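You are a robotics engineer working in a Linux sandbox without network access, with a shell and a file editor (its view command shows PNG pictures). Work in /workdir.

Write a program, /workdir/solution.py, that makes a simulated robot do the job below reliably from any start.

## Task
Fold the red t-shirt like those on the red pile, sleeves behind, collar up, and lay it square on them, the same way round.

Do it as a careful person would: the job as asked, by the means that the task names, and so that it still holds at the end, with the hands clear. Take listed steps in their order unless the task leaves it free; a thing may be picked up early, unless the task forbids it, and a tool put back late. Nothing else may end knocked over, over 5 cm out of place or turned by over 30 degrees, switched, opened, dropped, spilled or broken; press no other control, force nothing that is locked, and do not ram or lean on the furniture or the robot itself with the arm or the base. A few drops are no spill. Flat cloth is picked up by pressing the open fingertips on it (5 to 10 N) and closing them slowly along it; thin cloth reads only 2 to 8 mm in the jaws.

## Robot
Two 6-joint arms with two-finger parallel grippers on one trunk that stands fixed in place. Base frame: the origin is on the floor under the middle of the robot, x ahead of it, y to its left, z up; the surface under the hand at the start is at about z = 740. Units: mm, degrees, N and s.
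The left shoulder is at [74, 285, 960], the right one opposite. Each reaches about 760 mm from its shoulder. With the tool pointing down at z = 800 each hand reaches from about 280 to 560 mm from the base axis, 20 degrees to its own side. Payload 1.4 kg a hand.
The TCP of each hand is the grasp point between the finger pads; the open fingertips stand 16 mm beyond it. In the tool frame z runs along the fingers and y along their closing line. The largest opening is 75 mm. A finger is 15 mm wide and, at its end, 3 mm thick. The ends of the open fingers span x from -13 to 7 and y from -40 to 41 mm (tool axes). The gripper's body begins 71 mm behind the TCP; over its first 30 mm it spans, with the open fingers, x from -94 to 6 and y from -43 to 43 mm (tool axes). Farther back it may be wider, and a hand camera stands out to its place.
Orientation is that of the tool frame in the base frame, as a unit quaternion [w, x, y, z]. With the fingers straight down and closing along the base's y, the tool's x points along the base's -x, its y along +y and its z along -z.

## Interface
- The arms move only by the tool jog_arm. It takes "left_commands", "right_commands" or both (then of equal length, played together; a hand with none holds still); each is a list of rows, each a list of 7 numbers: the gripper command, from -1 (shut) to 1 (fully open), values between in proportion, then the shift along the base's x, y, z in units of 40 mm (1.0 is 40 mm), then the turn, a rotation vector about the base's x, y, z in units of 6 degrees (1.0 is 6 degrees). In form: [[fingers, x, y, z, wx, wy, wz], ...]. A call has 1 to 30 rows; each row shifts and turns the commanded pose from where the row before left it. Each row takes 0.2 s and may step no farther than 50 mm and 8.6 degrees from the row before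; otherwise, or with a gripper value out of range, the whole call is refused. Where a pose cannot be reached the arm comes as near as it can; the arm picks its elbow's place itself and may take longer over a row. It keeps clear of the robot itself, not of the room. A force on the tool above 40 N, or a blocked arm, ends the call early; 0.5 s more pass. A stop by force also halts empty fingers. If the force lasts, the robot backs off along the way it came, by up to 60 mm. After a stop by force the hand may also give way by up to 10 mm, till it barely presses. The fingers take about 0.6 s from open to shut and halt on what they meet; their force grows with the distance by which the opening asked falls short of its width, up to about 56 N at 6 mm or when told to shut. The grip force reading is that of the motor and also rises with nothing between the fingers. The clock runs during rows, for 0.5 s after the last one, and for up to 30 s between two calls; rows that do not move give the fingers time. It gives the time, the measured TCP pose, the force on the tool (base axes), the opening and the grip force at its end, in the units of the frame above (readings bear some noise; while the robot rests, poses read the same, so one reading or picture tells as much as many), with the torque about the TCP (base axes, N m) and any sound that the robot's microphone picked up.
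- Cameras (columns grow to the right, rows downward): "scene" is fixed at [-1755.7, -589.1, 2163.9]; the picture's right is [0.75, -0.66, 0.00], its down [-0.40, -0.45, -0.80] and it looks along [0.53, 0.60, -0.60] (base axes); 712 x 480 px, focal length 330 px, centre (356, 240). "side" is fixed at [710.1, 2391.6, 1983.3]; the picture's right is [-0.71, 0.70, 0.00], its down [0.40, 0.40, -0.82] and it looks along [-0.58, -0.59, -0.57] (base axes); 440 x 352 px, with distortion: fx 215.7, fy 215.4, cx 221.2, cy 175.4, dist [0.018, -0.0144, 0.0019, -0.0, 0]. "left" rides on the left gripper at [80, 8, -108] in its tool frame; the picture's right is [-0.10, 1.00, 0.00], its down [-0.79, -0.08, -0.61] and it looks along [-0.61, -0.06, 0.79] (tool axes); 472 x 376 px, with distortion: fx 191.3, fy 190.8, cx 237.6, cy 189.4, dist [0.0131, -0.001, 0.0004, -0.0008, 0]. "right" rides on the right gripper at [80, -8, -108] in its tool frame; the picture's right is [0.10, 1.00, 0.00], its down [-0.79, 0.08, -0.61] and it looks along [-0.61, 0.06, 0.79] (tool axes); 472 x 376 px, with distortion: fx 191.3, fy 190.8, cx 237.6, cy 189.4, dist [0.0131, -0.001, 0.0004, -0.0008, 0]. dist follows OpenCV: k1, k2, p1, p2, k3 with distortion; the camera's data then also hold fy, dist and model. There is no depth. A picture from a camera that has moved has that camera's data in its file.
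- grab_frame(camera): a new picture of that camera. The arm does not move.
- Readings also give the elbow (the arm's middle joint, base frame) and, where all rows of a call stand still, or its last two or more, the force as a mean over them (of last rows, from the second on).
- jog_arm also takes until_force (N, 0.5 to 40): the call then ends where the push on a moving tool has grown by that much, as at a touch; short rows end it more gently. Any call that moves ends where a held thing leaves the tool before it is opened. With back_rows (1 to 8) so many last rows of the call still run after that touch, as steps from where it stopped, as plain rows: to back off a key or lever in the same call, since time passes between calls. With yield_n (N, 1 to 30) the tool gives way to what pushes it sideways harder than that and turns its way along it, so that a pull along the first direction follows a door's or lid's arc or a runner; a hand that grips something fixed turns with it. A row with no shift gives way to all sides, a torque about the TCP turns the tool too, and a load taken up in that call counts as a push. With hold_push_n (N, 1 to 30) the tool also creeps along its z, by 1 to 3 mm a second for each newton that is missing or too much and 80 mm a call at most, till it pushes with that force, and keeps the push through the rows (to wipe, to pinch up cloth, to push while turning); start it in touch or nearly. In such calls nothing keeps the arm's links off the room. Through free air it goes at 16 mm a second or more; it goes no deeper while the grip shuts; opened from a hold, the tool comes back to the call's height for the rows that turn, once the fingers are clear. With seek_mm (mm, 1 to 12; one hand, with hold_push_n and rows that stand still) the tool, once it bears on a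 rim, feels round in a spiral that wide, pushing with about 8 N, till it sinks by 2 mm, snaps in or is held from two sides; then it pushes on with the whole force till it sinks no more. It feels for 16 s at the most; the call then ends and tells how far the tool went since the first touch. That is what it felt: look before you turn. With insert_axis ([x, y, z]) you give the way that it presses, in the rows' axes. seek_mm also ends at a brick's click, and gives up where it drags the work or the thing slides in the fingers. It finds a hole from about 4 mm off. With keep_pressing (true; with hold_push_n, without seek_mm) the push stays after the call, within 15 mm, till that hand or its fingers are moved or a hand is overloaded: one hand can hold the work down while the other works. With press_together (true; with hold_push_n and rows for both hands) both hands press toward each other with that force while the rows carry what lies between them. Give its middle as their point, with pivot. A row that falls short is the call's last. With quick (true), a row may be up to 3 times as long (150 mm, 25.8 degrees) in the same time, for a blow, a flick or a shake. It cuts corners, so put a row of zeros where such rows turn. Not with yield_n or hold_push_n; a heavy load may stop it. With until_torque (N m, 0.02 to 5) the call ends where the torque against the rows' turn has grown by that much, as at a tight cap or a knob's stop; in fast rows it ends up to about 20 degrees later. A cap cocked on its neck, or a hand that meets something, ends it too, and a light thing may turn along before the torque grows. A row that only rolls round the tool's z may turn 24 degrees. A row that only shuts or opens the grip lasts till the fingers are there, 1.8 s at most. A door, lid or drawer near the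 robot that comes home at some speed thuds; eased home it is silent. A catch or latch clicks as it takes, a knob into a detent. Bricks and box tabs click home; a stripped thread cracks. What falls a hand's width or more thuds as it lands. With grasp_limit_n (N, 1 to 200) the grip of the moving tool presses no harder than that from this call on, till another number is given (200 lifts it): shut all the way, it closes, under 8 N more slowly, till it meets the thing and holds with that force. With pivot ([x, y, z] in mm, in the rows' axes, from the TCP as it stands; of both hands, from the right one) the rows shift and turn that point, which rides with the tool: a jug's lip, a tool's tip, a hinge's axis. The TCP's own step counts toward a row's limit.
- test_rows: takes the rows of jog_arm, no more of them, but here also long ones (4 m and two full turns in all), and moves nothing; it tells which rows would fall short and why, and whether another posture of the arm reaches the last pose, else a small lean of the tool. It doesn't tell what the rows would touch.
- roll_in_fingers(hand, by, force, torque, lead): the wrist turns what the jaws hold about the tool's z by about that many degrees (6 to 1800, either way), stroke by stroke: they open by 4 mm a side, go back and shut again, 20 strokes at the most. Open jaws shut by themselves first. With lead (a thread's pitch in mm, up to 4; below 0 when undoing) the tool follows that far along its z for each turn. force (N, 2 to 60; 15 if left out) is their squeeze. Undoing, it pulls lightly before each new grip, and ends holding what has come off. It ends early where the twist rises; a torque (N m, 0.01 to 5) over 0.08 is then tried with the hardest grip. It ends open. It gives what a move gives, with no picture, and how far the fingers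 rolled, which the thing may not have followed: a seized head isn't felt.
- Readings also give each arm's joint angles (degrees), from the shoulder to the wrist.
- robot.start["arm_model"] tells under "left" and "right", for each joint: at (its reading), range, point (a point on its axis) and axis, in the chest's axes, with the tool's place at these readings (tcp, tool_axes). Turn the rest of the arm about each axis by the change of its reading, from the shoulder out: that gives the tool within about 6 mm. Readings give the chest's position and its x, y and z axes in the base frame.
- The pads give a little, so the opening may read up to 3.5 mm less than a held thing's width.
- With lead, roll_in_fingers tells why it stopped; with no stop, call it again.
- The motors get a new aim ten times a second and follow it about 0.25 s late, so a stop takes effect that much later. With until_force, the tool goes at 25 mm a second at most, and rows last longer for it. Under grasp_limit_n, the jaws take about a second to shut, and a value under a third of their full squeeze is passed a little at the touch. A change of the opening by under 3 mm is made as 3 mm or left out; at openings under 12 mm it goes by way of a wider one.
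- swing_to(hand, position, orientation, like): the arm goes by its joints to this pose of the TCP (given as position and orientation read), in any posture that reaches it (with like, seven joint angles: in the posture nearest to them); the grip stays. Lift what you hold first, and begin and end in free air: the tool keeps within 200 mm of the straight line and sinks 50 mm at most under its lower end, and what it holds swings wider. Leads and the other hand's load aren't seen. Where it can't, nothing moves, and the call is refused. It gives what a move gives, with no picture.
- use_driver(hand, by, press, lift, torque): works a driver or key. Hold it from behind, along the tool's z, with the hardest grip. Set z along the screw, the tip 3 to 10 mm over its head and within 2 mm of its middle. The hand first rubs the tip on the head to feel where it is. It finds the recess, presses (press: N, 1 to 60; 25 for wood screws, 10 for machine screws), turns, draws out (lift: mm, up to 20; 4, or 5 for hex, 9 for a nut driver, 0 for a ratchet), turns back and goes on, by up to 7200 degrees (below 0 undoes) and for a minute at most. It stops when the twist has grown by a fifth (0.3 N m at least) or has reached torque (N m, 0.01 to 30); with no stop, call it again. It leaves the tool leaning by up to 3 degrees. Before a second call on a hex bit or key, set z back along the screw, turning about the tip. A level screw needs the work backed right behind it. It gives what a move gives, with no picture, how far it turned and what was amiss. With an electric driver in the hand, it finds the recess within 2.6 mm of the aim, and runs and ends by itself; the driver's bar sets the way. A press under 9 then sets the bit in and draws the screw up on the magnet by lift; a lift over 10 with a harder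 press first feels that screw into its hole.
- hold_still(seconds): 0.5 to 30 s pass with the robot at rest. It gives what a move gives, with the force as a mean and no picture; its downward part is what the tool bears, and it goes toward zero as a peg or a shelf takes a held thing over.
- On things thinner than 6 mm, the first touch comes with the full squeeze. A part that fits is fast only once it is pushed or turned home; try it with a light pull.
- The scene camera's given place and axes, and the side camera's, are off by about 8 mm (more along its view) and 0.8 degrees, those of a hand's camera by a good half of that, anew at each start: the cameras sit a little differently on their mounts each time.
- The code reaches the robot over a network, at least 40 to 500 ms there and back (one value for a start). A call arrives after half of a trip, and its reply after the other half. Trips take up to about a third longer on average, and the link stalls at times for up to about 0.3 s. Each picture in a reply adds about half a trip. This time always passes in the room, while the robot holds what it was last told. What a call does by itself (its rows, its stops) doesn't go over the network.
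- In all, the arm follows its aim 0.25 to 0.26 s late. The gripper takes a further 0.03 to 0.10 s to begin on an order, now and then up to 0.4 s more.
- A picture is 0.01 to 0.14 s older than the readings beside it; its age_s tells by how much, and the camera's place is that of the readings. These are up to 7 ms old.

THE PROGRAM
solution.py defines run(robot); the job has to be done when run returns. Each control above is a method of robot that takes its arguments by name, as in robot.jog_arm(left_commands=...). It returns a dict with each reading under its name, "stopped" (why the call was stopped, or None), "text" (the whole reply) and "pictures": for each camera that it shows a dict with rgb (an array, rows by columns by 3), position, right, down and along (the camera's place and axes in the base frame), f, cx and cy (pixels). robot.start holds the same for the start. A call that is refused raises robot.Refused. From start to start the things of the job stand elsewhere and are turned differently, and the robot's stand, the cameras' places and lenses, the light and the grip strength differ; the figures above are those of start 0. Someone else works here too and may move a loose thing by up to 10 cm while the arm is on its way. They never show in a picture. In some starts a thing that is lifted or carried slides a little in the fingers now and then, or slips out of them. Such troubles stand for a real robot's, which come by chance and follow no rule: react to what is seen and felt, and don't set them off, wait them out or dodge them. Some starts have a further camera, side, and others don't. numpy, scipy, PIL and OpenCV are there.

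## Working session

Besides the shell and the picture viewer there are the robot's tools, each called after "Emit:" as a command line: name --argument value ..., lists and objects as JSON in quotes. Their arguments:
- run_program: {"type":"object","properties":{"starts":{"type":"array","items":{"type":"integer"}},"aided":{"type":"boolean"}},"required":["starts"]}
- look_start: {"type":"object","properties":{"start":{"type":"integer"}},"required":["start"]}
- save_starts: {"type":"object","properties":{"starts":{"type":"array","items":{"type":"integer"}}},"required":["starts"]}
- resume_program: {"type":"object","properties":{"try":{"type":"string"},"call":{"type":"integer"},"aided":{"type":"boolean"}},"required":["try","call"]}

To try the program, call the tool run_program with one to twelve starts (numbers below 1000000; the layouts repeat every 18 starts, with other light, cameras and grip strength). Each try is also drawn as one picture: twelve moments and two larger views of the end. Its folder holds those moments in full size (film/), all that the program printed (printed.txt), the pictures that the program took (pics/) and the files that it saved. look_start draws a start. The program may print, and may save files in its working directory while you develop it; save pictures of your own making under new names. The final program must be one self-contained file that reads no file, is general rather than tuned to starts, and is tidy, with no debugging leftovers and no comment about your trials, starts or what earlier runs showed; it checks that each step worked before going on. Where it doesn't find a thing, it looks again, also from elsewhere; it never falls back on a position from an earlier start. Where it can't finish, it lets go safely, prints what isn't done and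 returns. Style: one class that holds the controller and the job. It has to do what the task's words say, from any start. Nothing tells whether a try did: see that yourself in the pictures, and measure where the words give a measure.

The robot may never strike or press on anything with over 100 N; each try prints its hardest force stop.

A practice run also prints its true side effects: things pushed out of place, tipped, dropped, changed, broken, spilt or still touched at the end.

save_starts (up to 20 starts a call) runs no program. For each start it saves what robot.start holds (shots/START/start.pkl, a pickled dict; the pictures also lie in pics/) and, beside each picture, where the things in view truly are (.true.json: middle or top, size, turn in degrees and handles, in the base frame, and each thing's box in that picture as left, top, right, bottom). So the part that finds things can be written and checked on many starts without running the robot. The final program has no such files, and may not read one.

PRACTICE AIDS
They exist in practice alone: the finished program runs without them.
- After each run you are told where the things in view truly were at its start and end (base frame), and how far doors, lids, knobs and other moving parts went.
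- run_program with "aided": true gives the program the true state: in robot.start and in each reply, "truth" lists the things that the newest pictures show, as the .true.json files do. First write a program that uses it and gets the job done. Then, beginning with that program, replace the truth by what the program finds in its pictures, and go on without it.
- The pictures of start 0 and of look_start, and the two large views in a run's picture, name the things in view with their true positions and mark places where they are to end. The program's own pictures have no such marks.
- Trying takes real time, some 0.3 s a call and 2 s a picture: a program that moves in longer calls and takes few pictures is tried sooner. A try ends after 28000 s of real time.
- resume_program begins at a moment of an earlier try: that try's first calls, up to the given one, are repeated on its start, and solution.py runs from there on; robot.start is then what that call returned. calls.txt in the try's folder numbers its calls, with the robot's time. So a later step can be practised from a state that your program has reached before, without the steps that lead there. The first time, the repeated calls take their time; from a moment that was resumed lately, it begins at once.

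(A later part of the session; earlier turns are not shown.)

View /workdir/v/b.png

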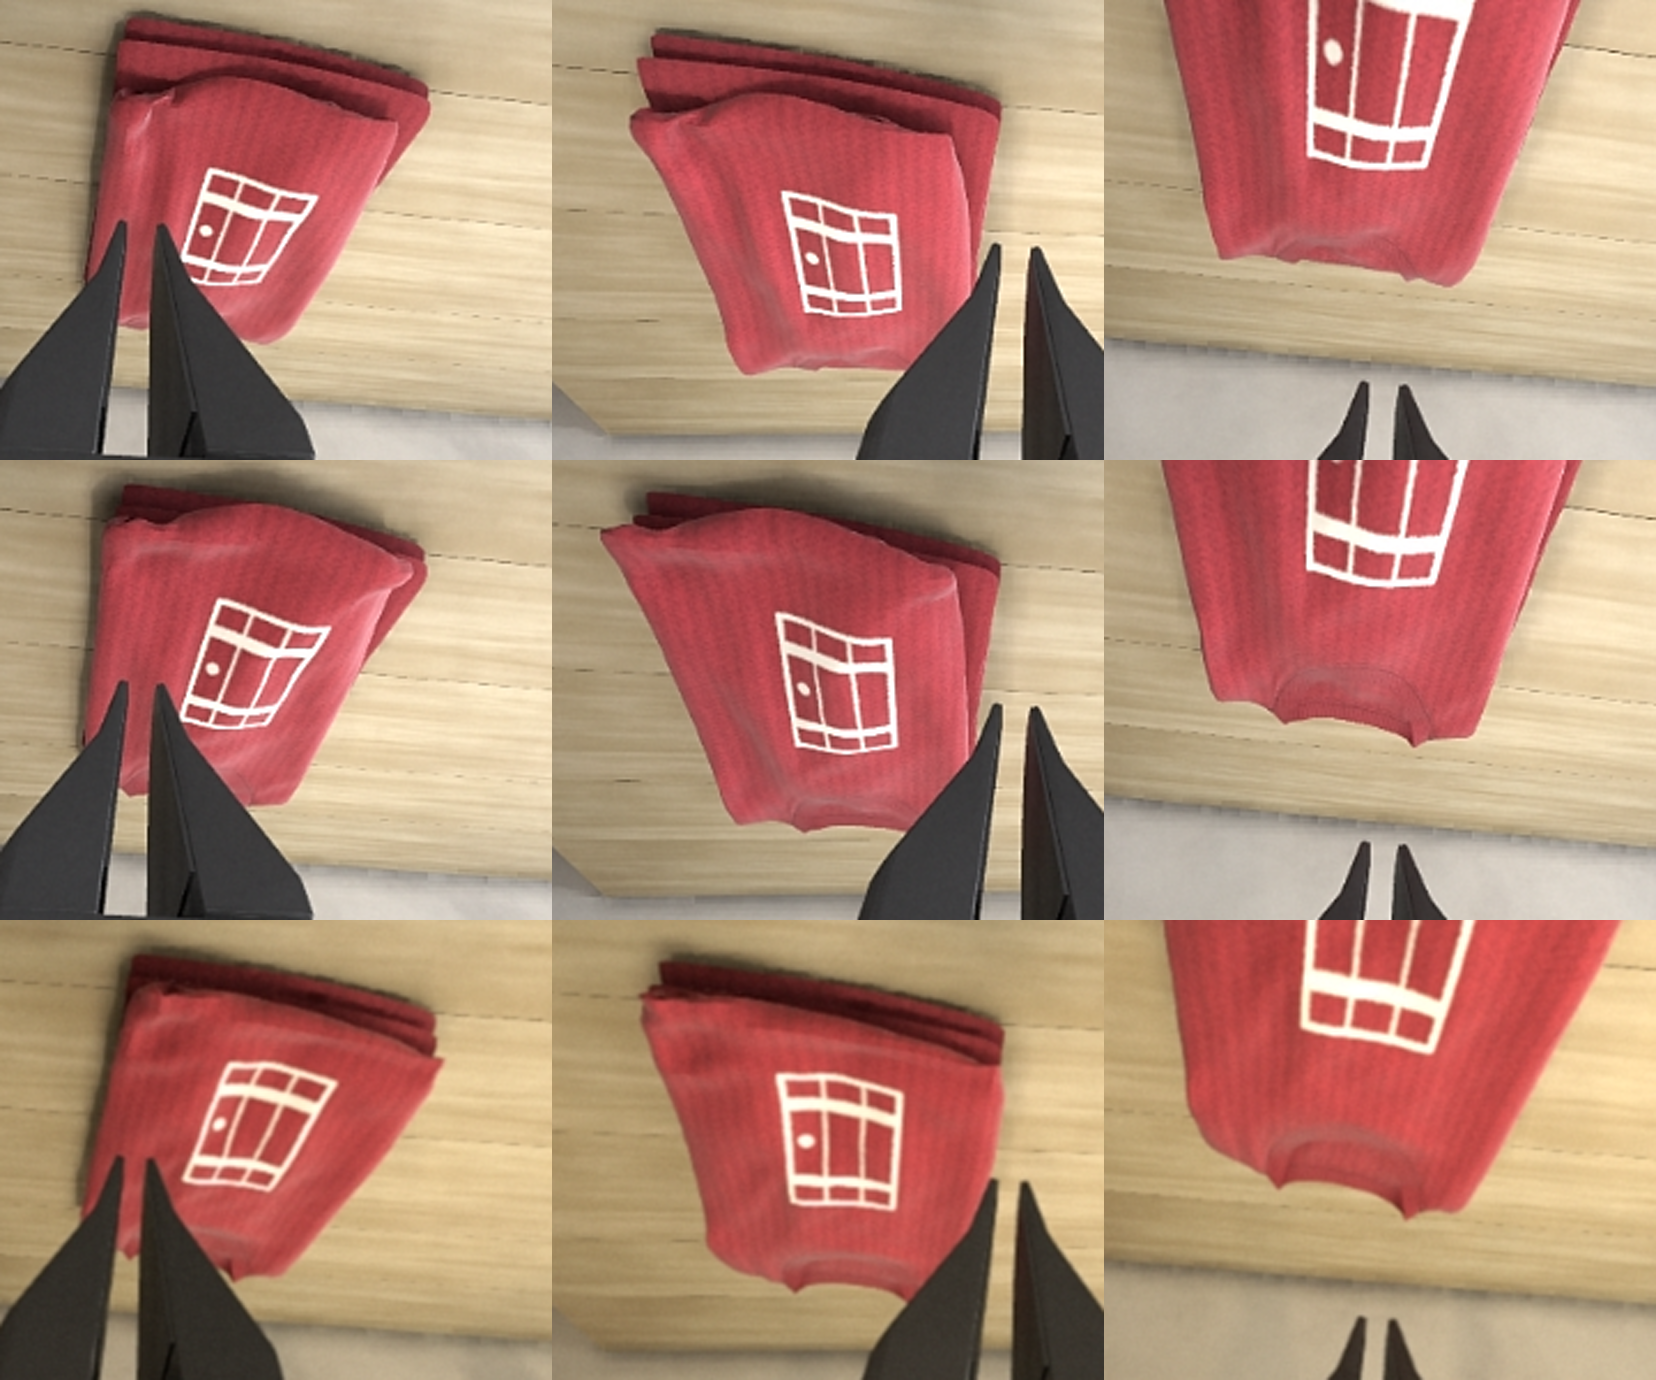

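```bash
cd /workdir; ls; wc -l src/*.py solution.py; cat mkfinal; cmp solution.py src/old/solution_051.py && echo same
```

```text
dev
mk
mkfinal
pics
runs
shots
solution.py
src
start0
v
   272 src/a_geo.py
   233 src/b_see.py
   284 src/c_ctl.py
    15 src/col.py
    19 src/corr.py
   312 src/d_job.py
    23 src/dv.py
     4 src/e_run.py
    17 src/ev.py
    56 src/fake.py
    22 src/fake_cfg.py
    11 src/fin.py
    10 src/last.py
    21 src/m2.py
    63 src/meas.py
    20 src/prof.py
     7 src/raw.py
    22 src/reg.py
    17 src/show.py
     4 src/st.py
    14 src/t1.py
    10 src/t10.py
    14 src/t11.py
     9 src/t12.py
    11 src/t13.py
    22 src/t14.py
    13 src/t15.py
    15 src/t16.py
    16 src/t17.py
    12 src/t18.py
    36 src/t19.py
    27 src/t2.py
    20 src/t20.py
    27 src/t21.py
     8 src/t22.py
    10 src/t23.py
    40 src/t24.py
    13 src/t25.py
    23 src/t26.py
    10 src/t27.py
    25 src/t28.py
    20 src/t29.py
     7 src/t3.py
    16 src/t30.py
    20 src/t31.py
    17 src/t4.py
    16 src/t5.py
    16 src/t6.py
    12 src/t7.py
    15 src/t8.py
    10 src/t9.py
    16 src/t_cal.py
    23 src/undefined.py
   110 src/x_dev.py
     3 src/y_cfg.py
     3 src/y_full.py
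     4 src/y_look.py
     3 src/y_plain.py
    12 src/y_push.py
    29 src/y_smooth.py
    63 src/y_var.py
    16 src/zoom.py
  1105 solution.py
  3343 total
cd /workdir/src; cat a_geo.py b_see.py c_ctl.py d_job.py e_run.py > ../solution.py; date
same
```

```bash
cd /workdir; sed -n 1,420p solution.py
```

```text
"""Folds a red t-shirt like those on the red pile and lays it on them.

The shirt is spread out face up, its lower half is folded under, and its sides are folded under as it
is let down on the pile, where it is drawn square. That takes both hands, so the pile is slid into
their reach and back again.

Lengths are in mm, in the robot's base frame. Headings, yaws and leans are in degrees.
Pairs of values hold the left hand's first.
"""
import cv2
import numpy as np
from scipy import ndimage, stats
from scipy.spatial.transform import Rotation

HANDS = ("left", "right")
UP = np.array([0.0, 0.0, 1.0])
TABLE = 740.0                   # height of the table top
PILE_TOP = TABLE + 36           # height of the pile's outline ...
FULL_PILE_TOP = PILE_TOP + 16   # ... and with the shirt on it
FINGERTIP = 16.0                # the fingertips stand this far beyond the TCP
JOINTS = [0, 1, 3, 4, 5, 6]     # the six real joints among the seven readings
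WOOD = (198, 178, 143)          # the table's colour without any colour cast

# Where both hands can work: the halved shirt lies on the left, and the pile is slid up beside it.
# A folded shirt's "foot" is the middle of its near edge.
SHIRT_Y = 240.0
WORK_HEADING = -5.0
WORK_PLACE = {"foot": np.array([287.0, -180.0, 0.0]), "heading": WORK_HEADING}

# The hem fold: its distance below the print, and the hands' way to their last place as (ahead, height).
BELOW_PRINT = 68.0
HEM_PATH = [(420, 385), (418, 345), (392, 305), (358, 268), (285, 228), (200, 178), (112, 110), (50, 52),
            (18, 18), (0, 0)]

# The side folds: where the hands pinch the halved shirt, and how wide they open for it.
PINCH_AHEAD = (16, 275)         # from its near edge
PINCH_ASIDE = (116, 90)         # from its middle line to the inner fingertip
PINCH_GAP = (56, 72)

# The hands' way over the pile, as (left of its middle line, height above it, twist of their line).
LOWERING = [(-55, 549, 16), (-55, 470, 14), (-37, 387, 10), (3, 325, 7)]
LEFTWARD = [(73, 287, 6), (143, 275, 5), (200, 275, 5)]
RIGHTWARD = [(140, 269, 0), (100, 247, 0), (54, 164, 0), (22, 95, 0), (0, 56, 0), (-55, 42, 0),
             (-110, 32, 0), (-115, 22, 0)]
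LAY_AHEAD = 28.0                # the shirt is laid this far ahead of the pile's foot, and then drawn back

# A shirt that lies square on the pile: its near fold and the start of its print, from the pile's foot.
SQUARE_FOLD, SQUARE_PRINT = 5.0, 61.0


# ---------------------------------------------------------------- geometry

def vec(*values):
    return np.array(values, float)


def unit(vector):
    return vector / np.linalg.norm(vector)


def rotation(vector):
    return cv2.Rodrigues(np.asarray(vector, float))[0]


def rotation_vector(matrix):
    return Rotation.from_matrix(matrix).as_rotvec()


def axes_of(heading):
    """The level unit vectors along a heading and to the left of it."""
    c, s = np.cos(np.radians(heading)), np.sin(np.radians(heading))
    return vec(c, s, 0), vec(-s, c, 0)


def heading_of(vector):
    return np.degrees(np.arctan2(vector[1], vector[0]))


def at_height(point, z):
    return vec(point[0], point[1], z)


def bar(middle, length, heading=0.0):
    """The ends, left one first, of a level line that lies across the heading."""
    return middle + np.outer([0.5, -0.5], length * axes_of(heading)[1])


def middle_of(pile):
    return pile["foot"] + 184 * axes_of(pile["heading"])[0]


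def tool_axes(yaw, lean=0.0, toward=None):
    """Fingers down and closing across the yaw, then leant so that they point `toward`."""
    across = axes_of(yaw if toward is None else toward)[1]
    return rotation(-np.radians(lean) * across) @ rotation(np.radians(yaw) * UP) @ np.diag([-1.0, 1, -1])


# -------------------------------------------------------------- kinematics

def read_arm(start, hand):
    model = start["arm_model"][hand]
    chest, frame = np.array(start["chest position"]), np.array(start["chest axes"]).T
    limits = np.array(model["range"])[JOINTS] + [4, -4]
    limits[2, 0] = 30       # a straighter elbow is close to singular
    axes = np.array(model["axis"])[JOINTS] @ frame.T
    return {"at": np.radians(model["at"])[JOINTS],
            "limits": np.radians(limits).T,
            "points": np.array(model["point"])[JOINTS] @ frame.T + chest,
            "axes": axes / np.linalg.norm(axes, axis=1)[:, None],
            "tcp": frame @ model["tcp"] + chest,
            "tool": Rotation.from_matrix(frame @ np.array(model["tool_axes"]).T).as_matrix()}


def forward(arm, joints):
    """The tool's place and axes, and the joints' points and axes, at these joint angles."""
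    turn, shift, points, axes = np.eye(3), np.zeros(3), [], []
    for point, axis, angle in zip(arm["points"], arm["axes"], joints - arm["at"]):
        points.append(turn @ point + shift)
        axes.append(turn @ axis)
        turn = turn @ rotation(axis * angle)
        shift = points[-1] - turn @ point
    return turn @ arm["tcp"] + shift, turn @ arm["tool"], np.array(points), np.array(axes)


def inverse(arm, place, axes, joints):
    """Joint angles that reach the place, with the tool's axes as near as the limits allow."""
    weight = 10.0
    joints = np.clip(joints, *arm["limits"])
    for _ in range(40):
        now, now_axes, points, hinges = forward(arm, joints)
        error = np.r_[place - now, weight * rotation_vector(axes @ now_axes.T)]
        jacobian = np.vstack([np.cross(hinges, now - points).T, weight * hinges.T])
        damping = 20 + 30 * np.linalg.norm(error[:3])
        free, step = np.ones(6, bool), np.zeros(6)
        for _ in range(4):
            part = jacobian[:, free]
            rest = error - jacobian[:, ~free] @ step[~free]
            step[free] = np.linalg.solve(part.T @ part + damping * np.eye(free.sum()), part.T @ rest)
            allowed = np.clip(joints + step, *arm["limits"]) - joints
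            blocked, step = np.abs(allowed - step) > 1e-9, allowed
            if not blocked.any():
                break
            free &= ~blocked
        joints = joints + step * min(1, 0.4 / max(np.abs(step).max(), 1e-9))
        if np.abs(step).max() < 1e-3:
            break
    return joints


def joint_errors(arm, joints):
    """Matrix from an arm's 18 error terms (offset, sag, backlash) to its joints' errors."""
    place, axes, points, hinges = forward(arm, joints)
    links = [(1, 1.2, (points[1] + points[2]) / 2), (2, 1.0, (points[2] + points[3]) / 2),
             (4, 0.5, points[4]), (5, 0.8, place - 110 * axes[:, 2])]
    torque = sum(0.0098 * mass * (np.cross(UP, centre - points) * hinges).sum(1) * (np.arange(6) <= last)
                 for last, mass, centre in links)
    return np.hstack([np.eye(6), np.diag(torque), np.diag(np.tanh(torque / 0.08))])


def camera_errors(arm, joints, camera):
    """Matrix from those terms and the mount's six to the turn and shift of the hand's camera."""
    _, axes, points, hinges = forward(arm, joints)
    jacobian = np.vstack([hinges.T, np.cross(hinges, camera["position"] - points).T])
    return np.hstack([jacobian @ joint_errors(arm, joints), np.kron(np.eye(2), axes)])


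# ---------------------------------------------------------------- pictures

def corrected(camera, error):
    turn = rotation(error[:3])
    return {**camera, "position": camera["position"] + error[3:],
            **{name: turn @ camera[name] for name in ("right", "down", "along")}}


def sample(camera, image, points):
    """The image's values where the camera sees the points; zero outside the picture."""
    rays = (points - camera["position"]).astype("f4")
    depth = np.maximum(rays @ np.float32(camera["along"]), 1)
    x, y = rays @ np.float32(camera["right"]) / depth, rays @ np.float32(camera["down"]) / depth
    k1, k2, p1, p2, k3 = camera.get("dist", (0, 0, 0, 0, 0))
    r2 = np.minimum(x * x + y * y, 4)
    gain = 1 + r2 * (k1 + r2 * (k2 + r2 * k3))
    column = camera["cx"] + camera["f"] * (x * gain + 2 * p1 * x * y + p2 * (r2 + 2 * x * x))
    row = camera["cy"] + camera.get("fy", camera["f"]) * (y * gain + 2 * p2 * x * y + p1 * (r2 + 2 * y * y))
    return cv2.remap(image, (column - 0.5).astype("f4"), (row - 0.5).astype("f4"), cv2.INTER_LINEAR)


def white_balance(cameras):
    """The gains that take the colour cast out of these pictures of the table, all from one camera."""
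    points = np.dstack(np.broadcast_arrays(*np.ogrid[280:640:4, -450:400:4], TABLE))
    colours = np.vstack([sample(camera, camera["rgb"], points).reshape(-1, 3) for camera in cameras])
    green = colours[:, 1]
    return np.float32(WOOD / np.median(colours[green >= np.percentile(green[green > 0], 75)], 0))


def grown(mask, by):
    return cv2.dilate(mask.astype("u1"), np.ones((2 * by + 1, 2 * by + 1))) > 0


def colour_layers(rgb):
    """Per pixel: redness (0 to 1), log brightness, is bare wood, is not hidden by the robot."""
    log = np.log(rgb.astype("f4") + 6)
    smooth = cv2.GaussianBlur(log, (0, 0), 1)
    warm, yellow, bright = smooth[..., 0] - smooth[..., 1], smooth[..., 1] - smooth[..., 2], smooth.mean(2)
    red = warm > 0.55
    likely = ~red & (yellow > 0.17) & (bright > 4.3)
    if not likely.any():
        likely = np.ones_like(red)
    warm0, yellow0, bright0 = (np.median(layer[likely]) for layer in (warm, yellow, bright))
    wood = (np.abs(warm - warm0) < 0.11) & (np.abs(yellow - yellow0) < 0.15) & (bright > bright0 - 0.55)
    rim = grown(red, 3) & (bright > bright0 - 1) & (warm > warm0 - 0.05)
    robot = grown((warm < warm0 - 0.03) & (yellow < yellow0 - 0.12) & (bright < bright0 - 0.45), 3)
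    known = red | wood | rim & grown(wood, 4)
    return np.dstack([np.clip((warm - 0.3) / 0.5, 0, 1), log.mean(2), ~grown(~wood, 1), known & ~robot]).astype("f4")


def table_features(camera, layers, points, blur, grain_weight):
    """The cloth's outline and the wood's grain as one camera sees them on the table, and their weights."""
    def soften(image, sigma=blur):
        return cv2.GaussianBlur(image, (0, 0), sigma)

    rays = (points - camera["position"]).astype("f4")
    distance = np.linalg.norm(rays, axis=2)
    quality = np.clip(-rays[..., 2] / distance * (400 / distance) ** 2, 0, 1)
    cloth, table = sample(camera, layers, points + 7 * UP), sample(camera, layers, points)
    known = soften(cloth[..., 3])
    outline = soften(cloth[..., 0] * cloth[..., 3]) / (known + 1e-3)
    wood = (table[..., 2] > 0.99).astype("f4")
    shade, bare = table[..., 1] * wood, soften(wood)
    grain = soften(shade) / (bare + 1e-3) - soften(shade, 4 * blur) / (soften(wood, 4 * blur) + 1e-3)
    weights = [np.clip(5 * known - 4, 0, 1) * (0.15 if grain_weight else 1),
               np.clip(5 * bare - 4, 0, 1) * grain_weight]
    return [outline / 0.12, grain / 0.012], quality * np.array(weights), rays


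def disagreement(value, weight, rays, cell):
    """Normal matrix and gradient, by each camera's turn and shift, of how the cameras differ on a feature."""
    def mean(images):
        return (images * weight).sum(0) / (weight.sum(0) + 1e-6)

    weight = weight / (1 + (value - mean(value)) ** 2)
    slope_x, slope_y = (mean(slope) for slope in np.gradient(value, cell, axis=(1, 2)))
    used = ((weight > 0.02).sum(0) > 1) & (np.hypot(slope_x, slope_y) > 0.01)
    slope, residual = np.c_[slope_x[used], slope_y[used]], value - mean(value)
    normal, gradient, weighted = np.zeros((6 * len(rays), 6 * len(rays))), np.zeros(6 * len(rays)), []
    for n, ray in enumerate(rays[:, used]):
        pull = np.c_[slope, -(slope * ray[:, :2]).sum(1) / ray[:, 2]]
        jacobian, block = -np.c_[np.cross(ray, pull), pull].astype(float), slice(6 * n, 6 * n + 6)
        weighted.append(jacobian * weight[n][used][:, None])
        normal[block, block] = weighted[-1].T @ jacobian
        gradient[block] = weighted[-1].T @ residual[n][used]
    weighted = np.hstack(weighted)
    return normal - weighted.T @ (weighted / (weight.sum(0)[used][:, None] + 1e-6)), gradient


def fit_errors(cameras, design, spread):
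    """The error terms with which all cameras agree on the table (Gauss-Newton, coarse to fine).

    design[n] takes the terms to the turn and shift of camera n; spread holds their likely sizes.
    """
    layers = [colour_layers(camera["rgb"]) for camera in cameras]
    terms, flat = np.zeros(len(spread)), np.vstack(design)
    for cell, blur, grain_weight in [(10, 24, 0)] * 3 + [(6, 12, 0)] * 3 + [(4, 6, 0.3)] * 3 + [(3, 3, 1)] * 4:
        points = np.dstack(np.broadcast_arrays(*np.ogrid[230:860:cell, -700:600:cell], TABLE))
        views = [table_features(corrected(camera, rows @ terms), layer, points, blur / cell, grain_weight)
                 for camera, layer, rows in zip(cameras, layers, design)]
        values, weights, rays = (np.array(part, "f4") for part in zip(*views))
        features = [disagreement(values[:, n], weights[:, n], rays, cell) for n in (0, 1)]
        normal, gradient = (sum(parts) * (cell / blur) ** 2 / 12 for parts in zip(*features))
        terms -= 1.3 * np.linalg.solve(flat.T @ normal @ flat + np.diag(spread ** -2.0),
                                       flat.T @ gradient + terms / spread ** 2)
    return terms


# ------------------------------------------------------- shapes on the table

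CELL = 2.0
GRID = np.dstack(np.broadcast_arrays(*np.ogrid[100:940:CELL, -900:760:CELL], 0.0))


def red_map(cameras, height):
    """Which cells of the grid look red at this height; near and steep views count the most."""
    points = GRID + height * UP
    total, weight = 0, 1e-9
    for camera in cameras:
        seen = sample(camera, colour_layers(camera["rgb"]), points)
        rays = (points - camera["position"]) / 400
        quality = (rays[..., 2] ** 2 / (rays ** 2).sum(2) ** 2) ** 2 * (seen[..., 3] > 0.99)
        total, weight = total + quality * seen[..., 0], weight + quality
    return ndimage.binary_opening(cv2.GaussianBlur(total / weight, (0, 0), 0.7) > 0.5, np.ones((2, 2)))


def red_shapes(cameras, height, span=(-np.inf, np.inf)):
    """The red things of this height within this span of y, each with its outline, its area and its print.

    Things that touch are parted at the narrow place between them.
    """
    def filled(cells):
        return ndimage.binary_fill_holes(ndimage.binary_closing(cells, np.ones((13, 13))))

    red = red_map(cameras, height)
    cloth = filled(red) & filled(red_map(cameras, TABLE + 4)) & (GRID[..., 1] > span[0]) & (GRID[..., 1] < span[1])
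    cores = ndimage.label(ndimage.distance_transform_edt(cloth) * CELL > 45)[0]
    cores, count = ndimage.label((cores > 0) & (np.bincount(cores.ravel())[cores] * CELL ** 2 > 1200))
    owner = cloth * cores[tuple(ndimage.distance_transform_edt(cores == 0, return_indices=True)[1])]
    shapes = []
    for mask in (ndimage.binary_propagation(cores == n, mask=owner == n) for n in range(1, count + 1)):
        if mask.sum() * CELL ** 2 > 15000:
            edge = max(cv2.findContours(mask.astype("u1"), cv2.RETR_EXTERNAL, cv2.CHAIN_APPROX_NONE)[0], key=len)
            pale = ndimage.binary_erosion(mask, iterations=3) & ~red
            patches = ndimage.label(grown(pale, 5))[0] * pale
            largest = pale & (patches == np.bincount(patches[pale], minlength=1).argmax())
            shapes.append({"outline": evenly(GRID[edge[::-1, 0, 1], edge[::-1, 0, 0], :2]),
                           "area": GRID[mask][:, :2], "print": GRID[largest][:, :2]})
    return shapes


def middle_y(shape):
    return shape["area"][:, 1].mean()


def shows_print(shape):
    return len(shape["print"]) * CELL ** 2 >= 1200


def evenly(outline):
    """A closed outline, smoothed, running anticlockwise with a point every millimetre."""
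    outline = ndimage.gaussian_filter1d(outline, 1.0, axis=0, mode="wrap")
    closed = np.vstack([outline, outline[:1]])
    if (closed[:-1, 0] * closed[1:, 1] - closed[1:, 0] * closed[:-1, 1]).sum() < 0:
        closed = closed[::-1]
    along = np.r_[0, np.cumsum(np.linalg.norm(np.diff(closed, axis=0), axis=1))]
    return np.stack([np.interp(np.arange(along[-1]), along, column) for column in closed.T], 1)


def bends(outline, span):
    """How far the outline turns at each point, judged over this span; corners that jut out are positive."""
    before, after = outline - np.roll(outline, span, 0), np.roll(outline, -span, 0) - outline
    return np.degrees(np.arctan2(before[:, 0] * after[:, 1] - before[:, 1] * after[:, 0], (before * after).sum(1)))


def corners(outline, span, least):
    """Indices of the corners that turn by at least this much."""
    bend = bends(outline, span)
    return np.flatnonzero((bend == ndimage.maximum_filter1d(bend, 2 * span - 1, mode="wrap")) & (bend > least))


def edge_from(outline, index, first, last):
    """Middle, direction (away from the index) and roughness of the outline between these offsets."""
    points = outline[(index + np.linspace(first, last, 30).astype(int)) % len(outline)]
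    middle = points.mean(0)
    _, spread, directions = np.linalg.svd(points - middle)
    return middle, directions[0] * np.sign(directions[0] @ (points[-1] - points[0])), spread[1] / 30 ** 0.5


def crossing(point, direction, other, other_direction):
    return point + direction * np.linalg.solve(np.c_[direction, -other_direction], other - point)[0]


def hem_corners(shape):
    """The hem's corners in a heap, each as (corner, way along the hem, way along the side seam); else None.

    One forms the heap's long tip; the other is the square corner about a hem's width from it.
    """
    outline, middle = shape["outline"], shape["area"].mean(0)
    tip = outline[np.argmax(np.linalg.norm(outline - middle, axis=1))]
    found = []
    for index in corners(outline, 24, 50):
        to_tip = tip - outline[index]
        distance = np.linalg.norm(to_tip)
        edges = [edge_from(outline, index, 10 * way, 45 * way) for way in (1, -1)]
        hem, seam = sorted(edges, key=lambda edge: -edge[1] @ to_tip)
        if 280 < distance < 470 and abs(hem[1] @ seam[1]) < 0.6 and hem[1] @ to_tip > 0.8 * distance:
            misfit = hem[2] + seam[2] + abs(distance - 370) / 40
            found.append((misfit, crossing(*hem[:2], *seam[:2]), hem[1], seam[1]))
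    if not found:
        return None
    square = min(found, key=lambda entry: entry[0])[1:]
    outward = unit(tip - middle)
    sideways = vec(-outward[1], outward[0])
    way = np.sign(sideways @ (square[0] - middle))
    near_tip = np.linalg.norm(outline - tip, axis=1) < 90
    index = np.argmax(np.where(near_tip, outline @ (outward + 0.8 * way * sideways), -np.inf))
    point, seam, _ = edge_from(outline, index, 12 * way, 90 * way)
    hem = way * vec(-seam[1], seam[0])
    end = np.percentile((outline[near_tip & ((outline - point) @ hem < 22)] - point) @ seam, 10)
    return (point + end * seam, hem, seam), square


def rectangle(shape, clear_to=np.inf):
    """A folded shirt's heading and foot (judged from its outline up to this y), its width and its length."""
    outline = shape["outline"]
    clear = outline[:, 1] < max(clear_to, outline[:, 1].min() + 100)
    steps = (np.roll(outline, -10, 0) - np.roll(outline, 10, 0))[clear]
    angles = np.arctan2(steps[:, 1], steps[:, 0])
    mean = np.exp(4j * angles).mean()
    for _ in range(3):
        agrees = np.cos(4 * angles - np.angle(mean)) > 0.8
        mean = np.exp(4j * angles[agrees]).mean()
    heading = np.degrees(np.angle(mean)) / 4
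    along, left = axes_of(heading)
    ahead, aside = outline @ along[:2], outline @ left[:2]

    def sides(values, others):
        inner = np.abs(others - (others.max() + others.min()) / 2) < 0.35 * np.ptp(others)
        low = values < (values.max() + values.min()) / 2
        return np.median(values[inner & low]), np.median(values[inner & ~low])

    near, (right_side, left_side) = sides(ahead[clear], aside[clear])[0], sides(aside, ahead)
    return {"heading": heading, "foot": near * along + (left_side + right_side) / 2 * left,
            "width": left_side - right_side, "length": ahead.max() - near}


def extent(shape, point, way):
    """The two places (lowest first) where the line through the point along `way` leaves the shape."""
    offsets = shape["outline"] - point[:2]
    along = offsets[np.abs(offsets @ vec(-way[1], way[0])) < 12] @ way[:2]
    return np.median(along[along < along.mean()]), np.median(along[along > along.mean()])
```

```bash
cd /workdir; sed -n 420,790p solution.py
```

```text
def collar_tips(shape, along, left):
    """The two tips of the collar, left one first, at the far end of a shirt that lies face up; else None."""
    outline = shape["outline"]
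    bend, ahead, aside = bends(outline, 14), outline @ along[:2], (outline - shape["print"].mean(0)) @ left[:2]
    tips = [index for index in corners(outline, 14, 18) if ahead[index] > ahead.max() - 70]
    pairs = []
    for a in tips:
        for b in tips:
            misfit = abs(aside[a] - aside[b] - 138) + abs(ahead[a] - ahead[b]) / 2 + abs(aside[a] + aside[b]) / 4
            if misfit < 50:
                pairs.append((misfit - (bend[a] + bend[b]) / 4, a, b))
    return outline[list(min(pairs)[1:])] if pairs else None


def collar_is_flat(shape):
    """Waves in the shoulders hide the collar's tips or draw them together."""
    tips = collar_tips(shape, *axes_of(rectangle(shape)["heading"]))
    return tips is not None and np.linalg.norm(tips[0] - tips[1]) > 137


def print_start(shape, along):
    """Where the print begins, measured along this direction."""
    return np.percentile(shape["print"] @ along[:2], 3)


def stage_of(shape):
    """How the shirt lies: "spread" or "halved" (both face up, collar away from the robot), or in a "heap"."""
    box = rectangle(shape)
    if not shows_print(shape) or abs(box["heading"]) > 20:
        return "heap"
    along, left = axes_of(box["heading"])
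    below_print = print_start(shape, along) - box["foot"] @ along
    low, high = extent(shape, at_height(shape["print"].mean(0), 0) - 55 * along, left)
    if min(-low, high) > 150 and 15 < below_print < 110 and 320 < box["length"] < 410:
        return "halved"
    return "spread" if min(-low, high) > 150 and 220 < below_print < 400 else "heap"


def still_there(cameras, shape, height):
    """Whether these close pictures show the shape's edge where it was."""
    outline = shape["outline"]
    steps = (np.roll(outline, -8, 0) - np.roll(outline, 8, 0))[::8]
    outward = 14 * steps[:, ::-1] * [1, -1] / np.linalg.norm(steps, axis=1)[:, None]
    points = np.insert([outline[::8] - outward, outline[::8] + outward], 2, height, axis=2)
    votes = []
    for camera in cameras:
        inside, outside = sample(camera, colour_layers(camera["rgb"]), points)
        rays = points[1] - camera["position"]
        clear = (inside[:, 3] > 0.99) & (outside[:, 3] > 0.99) & (-rays[:, 2] > 0.55 * np.linalg.norm(rays, axis=1))
        votes += list(((inside[:, 0] > 0.5) & (outside[:, 0] < 0.5))[clear])
    return len(votes) < 10 or np.mean(votes) > 0.4


def near_fold(shape, pile):
    """The near fold of the shirt on top, found by its shade: its distance from the pile's foot, and its slope."""
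    along, left = axes_of(pile["heading"])
    foot = at_height(pile["foot"], FULL_PILE_TOP)
    start = print_start(shape, along) - foot @ along
    ahead, aside = start - np.arange(15.0, 120), np.arange(-110.0, 111, 2)
    points = foot + ahead[:, None, None] * along + aside[:, None] * left
    light = sum(sample(camera, camera["rgb"][..., 0].astype("f4"), points) for camera in shape["cameras"][:2])
    shaded = light < 0.72 * ndimage.median_filter(np.median(light[:20], 0), 15)
    edges = np.where(shaded.any(0), ahead[shaded.argmax(0)], start - SQUARE_PRINT + SQUARE_FOLD)
    slope, distance = stats.siegelslopes(edges, aside)
    return distance, slope


def lies_ahead(shape, pile):
    """How far the shirt on top lies ahead of its place, judged by its print and by its near fold."""
    along = axes_of(pile["heading"])[0]
    start = print_start(shape, along) - pile["foot"] @ along
    return (start - SQUARE_PRINT + near_fold(shape, pile)[0] - SQUARE_FOLD) / 2


def stacking_fault(shape, pile):
    """What is amiss with the shirt that lies on top in this shape, given the pile as it was before; else None."""
    axes = np.array(axes_of(pile["heading"]))[:, :2].T
    ahead, aside = ((shape["outline"] - pile["foot"][:2]) @ axes).T
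    if not shows_print(shape):
        return "it does not lie face up"
    if abs(((shape["print"].mean(0) - pile["foot"][:2]) @ axes)[1]) > 25 or abs(lies_ahead(shape, pile)) > 25:
        return "it does not lie in the middle of the pile"
    if max(np.abs(aside).max() - pile["width"] / 2, -ahead.min(), ahead.max() - pile["length"]) > 30:
        return "it sticks out over the pile"
    return None


# ------------------------------------------------------ controller and job

class ShirtFolder:
    """Moves both hands, measures what the hand cameras see, and does the job step by step.

    A pose is (the fingertips' point, the tool's axes). A stop is a dict with a pose for one hand or for
    each and, if wanted, a finger "gap", a "pace" (mm a row) and a least number of "rows".
    """

    def __init__(self, robot):
        self.robot, self.state = robot, robot.start
        self.troubles = (RuntimeError, ValueError, robot.Refused)
        self.arms = {hand: read_arm(robot.start, hand) for hand in HANDS}
        self.errors = {hand: np.zeros(24) for hand in HANDS}
        self.gains = {hand: np.ones(3) for hand in HANDS}
        self.gaps = {hand: self.state[f"{hand}_gripper_width"] for hand in HANDS}
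        self.sent, self.aims = {}, {}       # each hand's commanded pose, and the true joint angles that it stands for
        self.holding = ()                   # the hands that should have cloth in them
        self.home = self.pile = None        # where the pile belongs, and where it was last seen
        self.start_from_readings()

    # ---- readings

    def joints(self, hand):
        return np.radians(self.state[f"{hand}_joint angles"])[JOINTS]

    def joint_error(self, hand, joints):
        return joint_errors(self.arms[hand], joints) @ self.errors[hand][:18]

    def true_joints(self, hand):
        return self.joints(hand) + self.joint_error(hand, self.joints(hand))

    def start_from_readings(self):
        for hand in HANDS:
            turn = Rotation.from_quat(np.roll(self.state[f"{hand}_orientation"], -1))
            self.sent[hand] = np.array(self.state[f"{hand}_position"]), turn.as_matrix()
            self.aims[hand] = self.true_joints(hand)

    def fingertips(self, hand, joints=None):
        """The pose at these true joint angles (left out: now)."""
        place, axes = forward(self.arms[hand], self.true_joints(hand) if joints is None else joints)[:2]
        return place + FINGERTIP * axes[:, 2], axes

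    def aimed(self, hand):
        return self.fingertips(hand, self.aims[hand])

    def lag(self, hand):
        return np.array(self.state[f"{hand}_position"]) - self.sent[hand][0]

    def has_cloth(self, hand, least=0.5):
        return least < self.state[f"{hand}_gripper_width"] < 15

    # ---- poses

    def bearing(self, hand, point):
        return heading_of(point - self.arms[hand]["points"][0])

    def solve(self, hand, point, axes, joints=None):
        if joints is None:
            joints = np.radians([-self.bearing(hand, point), 20, 90, 50, 90, 0])
        return inverse(self.arms[hand], point - FINGERTIP * axes[:, 2], axes, joints)

    def reaches(self, hand, point, axes, slack=0.03):
        got, got_axes = self.fingertips(hand, self.solve(hand, point, axes))
        return np.linalg.norm(got - point) < 1 and np.linalg.norm(rotation_vector(got_axes @ axes.T)) < slack

    def pose(self, hand, point, yaw, least_lean=0):
        """A pose at the point, leant away from the shoulder as little as it takes."""
        point = np.asarray(point, float)
        for lean in range(least_lean, 126, 5):
            axes = tool_axes(yaw, lean, self.bearing(hand, point))
            if self.reaches(hand, point, axes):
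                break
        return point, axes

    def pinch_pose(self, hand, point, yaw, most_lean=48):
        """A pose with both fingertips on the surface at the point, as near to upright and to the yaw as can be.

        Pressed down, the fingertips slide a little away from the shoulder. Leant further, the camera would touch.
        """
        bearing = self.bearing(hand, point)
        options = [(lean, share * (bearing - yaw))
                   for lean in range(0, most_lean + 1, 3) for share in (0, 0.15, 0.3, 0.5, 0.75, 1)]
        for lean, swing in sorted(options, key=lambda option: option[0] + abs(option[1])):
            tip = point - 5 * axes_of(bearing)[0] + 7 * np.sin(np.radians(lean)) * UP
            axes = tool_axes(yaw + swing, lean)
            if self.reaches(hand, tip - 15 * UP, axes) and self.reaches(hand, tip + 12 * UP, axes):
                return tip, axes
        return None

    def view_pose(self, hand, x, y, z=1050, yaw=0, lean=8):
        return vec(x, y, z), tool_axes(yaw, lean, self.bearing(hand, vec(x, y, z)) if yaw else 0)

    def both(self, points, yaws, least_lean=0, **options):
        """A stop for both hands."""
        leans = np.broadcast_to(least_lean, 2)
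        return {**{hand: self.pose(hand, *wanted) for hand, *wanted in zip(HANDS, points, yaws, leans)}, **options}

    def shifted(self, poses, by, **options):
        return {**{hand: (point + by, axes) for hand, (point, axes) in poses.items()}, **options}

    # ---- motion

    def plan(self, stop, hands):
        """Rows of true joint angles and finger gaps that lead from the last aim to a stop."""
        ways, count = {}, stop.get("rows", 1)
        for hand in hands:
            point, axes = self.aimed(hand)
            goal = self.fingertips(hand, self.solve(hand, *stop[hand])) if hand in stop else (point, axes)
            shift, turn = goal[0] - point, rotation_vector(goal[1] @ axes.T)
            needed = max(np.linalg.norm(shift) / stop.get("pace", 45), np.degrees(np.linalg.norm(turn)) / 7.5)
            ways[hand], count = (point, axes, shift, turn), max(count, int(np.ceil(needed)))
        rows = [{} for _ in range(count)]
        for hand, (point, axes, shift, turn) in ways.items():
            wanted = np.broadcast_to(stop.get("gap", self.gaps[hand]), 2)[HANDS.index(hand)]
            gaps = np.linspace(self.gaps[hand], wanted if hand in stop else self.gaps[hand], count + 1)
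            for n, row in enumerate(rows, 1):
                if hand in stop:
                    pose = point + shift * n / count, rotation(turn * n / count) @ axes
                    self.aims[hand] = self.solve(hand, *pose, self.aims[hand])
                row[hand] = self.aims[hand], gaps[n]
            self.gaps[hand] = gaps[-1]
        return rows

    def commands(self, row):
        """The jog_arm rows (mostly one) that take the commanded poses to a planned row."""
        steps, count = {}, 1
        for hand, (joints, gap) in row.items():
            place, axes = forward(self.arms[hand], joints - self.joint_error(hand, joints))[:2]
            shift, turn = place - self.sent[hand][0], np.degrees(rotation_vector(axes @ self.sent[hand][1].T))
            steps[hand], self.sent[hand] = (min(gap / 37.5 - 1, 1.0), shift, turn), (place, axes)
            count = max(count, 1 + int(max(np.linalg.norm(shift) / 49.5, np.linalg.norm(turn) / 8.5)))
        return [{hand: [grip, *(shift / 40 / count), *(turn / 6 / count)]
                 for hand, (grip, shift, turn) in steps.items()}] * count

    def jog(self, rows):
        self.state = self.robot.jog_arm(**{f"{hand}_commands": [row[hand] for row in rows] for hand in rows[0]})

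    def distance_to(self, row):
        return sum(np.linalg.norm(self.fingertips(hand, joints)[0] - self.fingertips(hand)[0])
                   + abs(gap - self.state[f"{hand}_gripper_width"]) for hand, (joints, gap) in row.items())

    def move(self, *stops, tries=3):
        """Go through the stops, seeing that held cloth stays held. A move that is cut short is taken up again."""
        hands = [hand for hand in HANDS if any(hand in stop for stop in stops)] or HANDS
        track = [(number, row, command) for number, stop in enumerate(stops)
                 for row in self.plan(stop, hands) for command in self.commands(row)]
        for first in range(0, len(track), 30):
            part = track[first:first + 30]
            self.jog([command for _, _, command in part])
            cut_short = self.state["stopped"] or "out of reach" in self.state["text"]
            dropped = [hand for hand in self.holding if not self.has_cloth(hand)]
            if not cut_short and not dropped:
                continue
            self.start_from_readings()
            number, row, _ = min(part, key=lambda entry: self.distance_to(entry[1]))
            self.gaps.update({hand: gap for hand, (_, gap) in row.items()})
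            if dropped:
                raise RuntimeError(f"the shirt slipped out of the {dropped[0]} hand")
            if tries == 0:
                raise RuntimeError(f"the arms were stopped: {self.state['stopped'] or 'out of reach'}")
            rest = stops[number + (not self.state["stopped"]):]
            if rest:
                self.move(*rest, tries=tries - 1)
            return

    # ---- looking

    def picture(self, hand):
        camera = self.robot.grab_frame(camera=hand)["pictures"][hand]
        camera = {**camera, "rgb": camera["rgb"] * self.gains[hand]}
        return corrected(camera, camera_errors(self.arms[hand], self.joints(hand), camera) @ self.errors[hand])

    def look(self, **places):
        """Pictures from above the table, with the hands at rest at these places (the arguments of view_pose)."""
        poses = {hand: self.view_pose(hand, *place) for hand, place in places.items()}
        self.move({**poses, "gap": 8}, {"rows": 2})
        return [self.picture(hand) for hand in places]

    def survey(self, y, height, span=(-np.inf, np.inf)):
        """The red shape nearest to this y, from views of the nearer hand; if it sees none, from other places too."""
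        hand, other = HANDS if y > 0 else HANDS[::-1]
        side, cameras = 1 if y > 0 else -1, []
        self.move({other: self.view_pose(other, 260, -side * 330, 1000)})
        for spread, reach in ((120, 408), (260, 470)):
            places = [(255, side * np.clip(abs(y) + shift, 60, 540), 1030, 0, 3) for shift in (spread, -spread)]
            cameras += [self.look(**{hand: place})[0] for place in places + [(reach, y, 1090, 0, 28)]]
            shapes = red_shapes(cameras, height, span)
            if shapes:
                return {**min(shapes, key=lambda shape: abs(middle_y(shape) - y)), "cameras": cameras}
        raise RuntimeError("no red cloth is to be seen where it should lie")

    def calibrate(self):
        """Find the cameras' colour casts and the joints' and mounts' errors from views of the table; give those."""
        views = [((282, 280), (282, -120)),
                 ((408, 280, 1096, 0, 28), (408, -120, 1096, 0, 28)),
                 ((520, 200, 865, -12, 15), (520, -200, 865, 12, 15)),
                 ((400, 200, 964, 80, 5), (400, -200, 964, -80, 5)),
                 ((400, 380, 844, -90, 0), (400, -200, 844, 90, 0)),
                 ((282, 130), (282, -400))]
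        cameras, design = [], np.zeros((2 * len(views), 6, 48 + 12 * len(views)))
        for left, right in views:
            for side, camera in enumerate(self.look(left=left, right=right)):
                n, hand = len(cameras), HANDS[side]
                design[n, :, 24 * side:24 * side + 24] = camera_errors(self.arms[hand], self.joints(hand), camera)
                design[n, :, 48 + 6 * n:54 + 6 * n] = np.eye(6)
                cameras.append(camera)
        for side, hand in enumerate(HANDS):
            self.gains[hand] = white_balance(cameras[side::2])
            for camera in cameras[side::2]:
                camera["rgb"] *= self.gains[hand]
        offsets = [1.2, 0.7, 0.7, 1.5, 1.2, 2]
        sag = [0.01, 0.05, 0.1, 0.5, 0.5, 0.5]
        backlash = [0.01, 0.1, 0.1, 0.4, 0.4, 0.4]
        per_arm = np.r_[np.radians(offsets + sag + backlash + [0.3] * 3), [2.5] * 3]
        per_picture = np.r_[np.radians([0.15] * 3), [1.0] * 3]
        terms = fit_errors(cameras, design, np.r_[np.tile(per_arm, 2), np.tile(per_picture, len(cameras))])
        for side, hand in enumerate(HANDS):
            self.errors[hand] = terms[24 * side:24 * side + 24]
            self.aims[hand] = self.aims[hand] + self.joint_error(hand, self.aims[hand])
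        return [corrected(camera, rows @ terms) for camera, rows in zip(cameras, design)]

    # ---- handling cloth

    def hover(self, poses, gap, *expected):
        """Bring the open fingers over these poses, and see that each (shape, height) still lies where it was."""
        if not all(poses.values()):
            raise RuntimeError("the hands cannot reach the cloth")
        self.move(self.shifted(poses, 70 * UP, gap=gap))
        cameras = [self.picture(hand) for hand in HANDS if expected]
        if not all(still_there(cameras, *thing) for thing in expected):
            raise RuntimeError("the cloth has been moved")

    def pinch(self, poses, least=0.5):
        """Press the open fingertips on the cloth and close them slowly; give the points that they hold.

        Fingers that catch nothing, or less than the least thickness, spread the cloth again and press harder.
        """
        gaps, trying = [self.gaps[hand] for hand in HANDS], poses
        for attempt, depth in enumerate((15, 21, 27)):
            rows = int(max(gaps[HANDS.index(hand)] for hand in trying) / 6.5)
            if attempt == 0:
                self.move(self.shifted(poses, 12 * UP, pace=35), self.shifted(poses, -12 * UP, rows=2))
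            else:
                self.move(self.shifted(trying, -12 * UP, gap=gaps, rows=rows), {"rows": 2})
            self.move(self.shifted(trying, (2 - depth) * UP), self.shifted(trying, -depth * UP, gap=0, rows=rows),
                      {"rows": 2})
            trying = {hand: pose for hand, pose in poses.items() if not self.has_cloth(hand, least)}
            if not trying:
                break
        if not all(self.has_cloth(hand) for hand in poses):
            raise RuntimeError("the fingers did not get hold of the cloth")
        self.holding += tuple(poses)
        return np.array([self.fingertips(hand)[0] for hand in poses])

    def stretch(self):
        """Draw the hands apart until the cloth between them is taut; give their level distance."""
        (left, left_axes), (right, right_axes) = (self.aimed(hand) for hand in HANDS)
        way = unit(at_height(left - right, 0))
        for extra in range(6, 50, 6):
            self.move({"left": (left + extra * way, left_axes), "right": (right - extra * way, right_axes)})
            if (self.lag("left") - self.lag("right")) @ way < -11:
                break
        return (self.fingertips("left")[0] - self.fingertips("right")[0]) @ way

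    def let_go(self, sweep=0 * UP, gap=24):
        """Open the fingers, slide them off the cloth by the sweep and draw them back."""
        poses, self.holding = {hand: self.aimed(hand) for hand in HANDS}, ()
        back = [{hand: (point + sweep + by * (UP - axes[:, 2]) / 2, axes) for hand, (point, axes) in poses.items()}
                for by in (0, 30, 110)]
        self.move({**poses, "gap": gap}, {"rows": 2}, {**back[0], "pace": 10}, {**back[1], "pace": 20}, back[2])

    def put_down(self):
        """After a mishap: lay what a hand still holds on the table, open the fingers and lift them clear."""
        self.start_from_readings()
        self.holding = ()
        for hand, side in zip(HANDS, (1, -1)):
            if self.has_cloth(hand) and self.gaps[hand] == 0 and self.aimed(hand)[0][2] > TABLE + 100:
                ends = np.array([vec(400, 330, TABLE + 20), vec(400, -20, TABLE + 20)])
                self.move(self.both(ends + 560 * UP, (0, 0)), self.both(ends + [120, -40 * side, 300], (0, 0), pace=30),
                          self.both(ends, (0, 0), pace=30))
        self.let_go()
```

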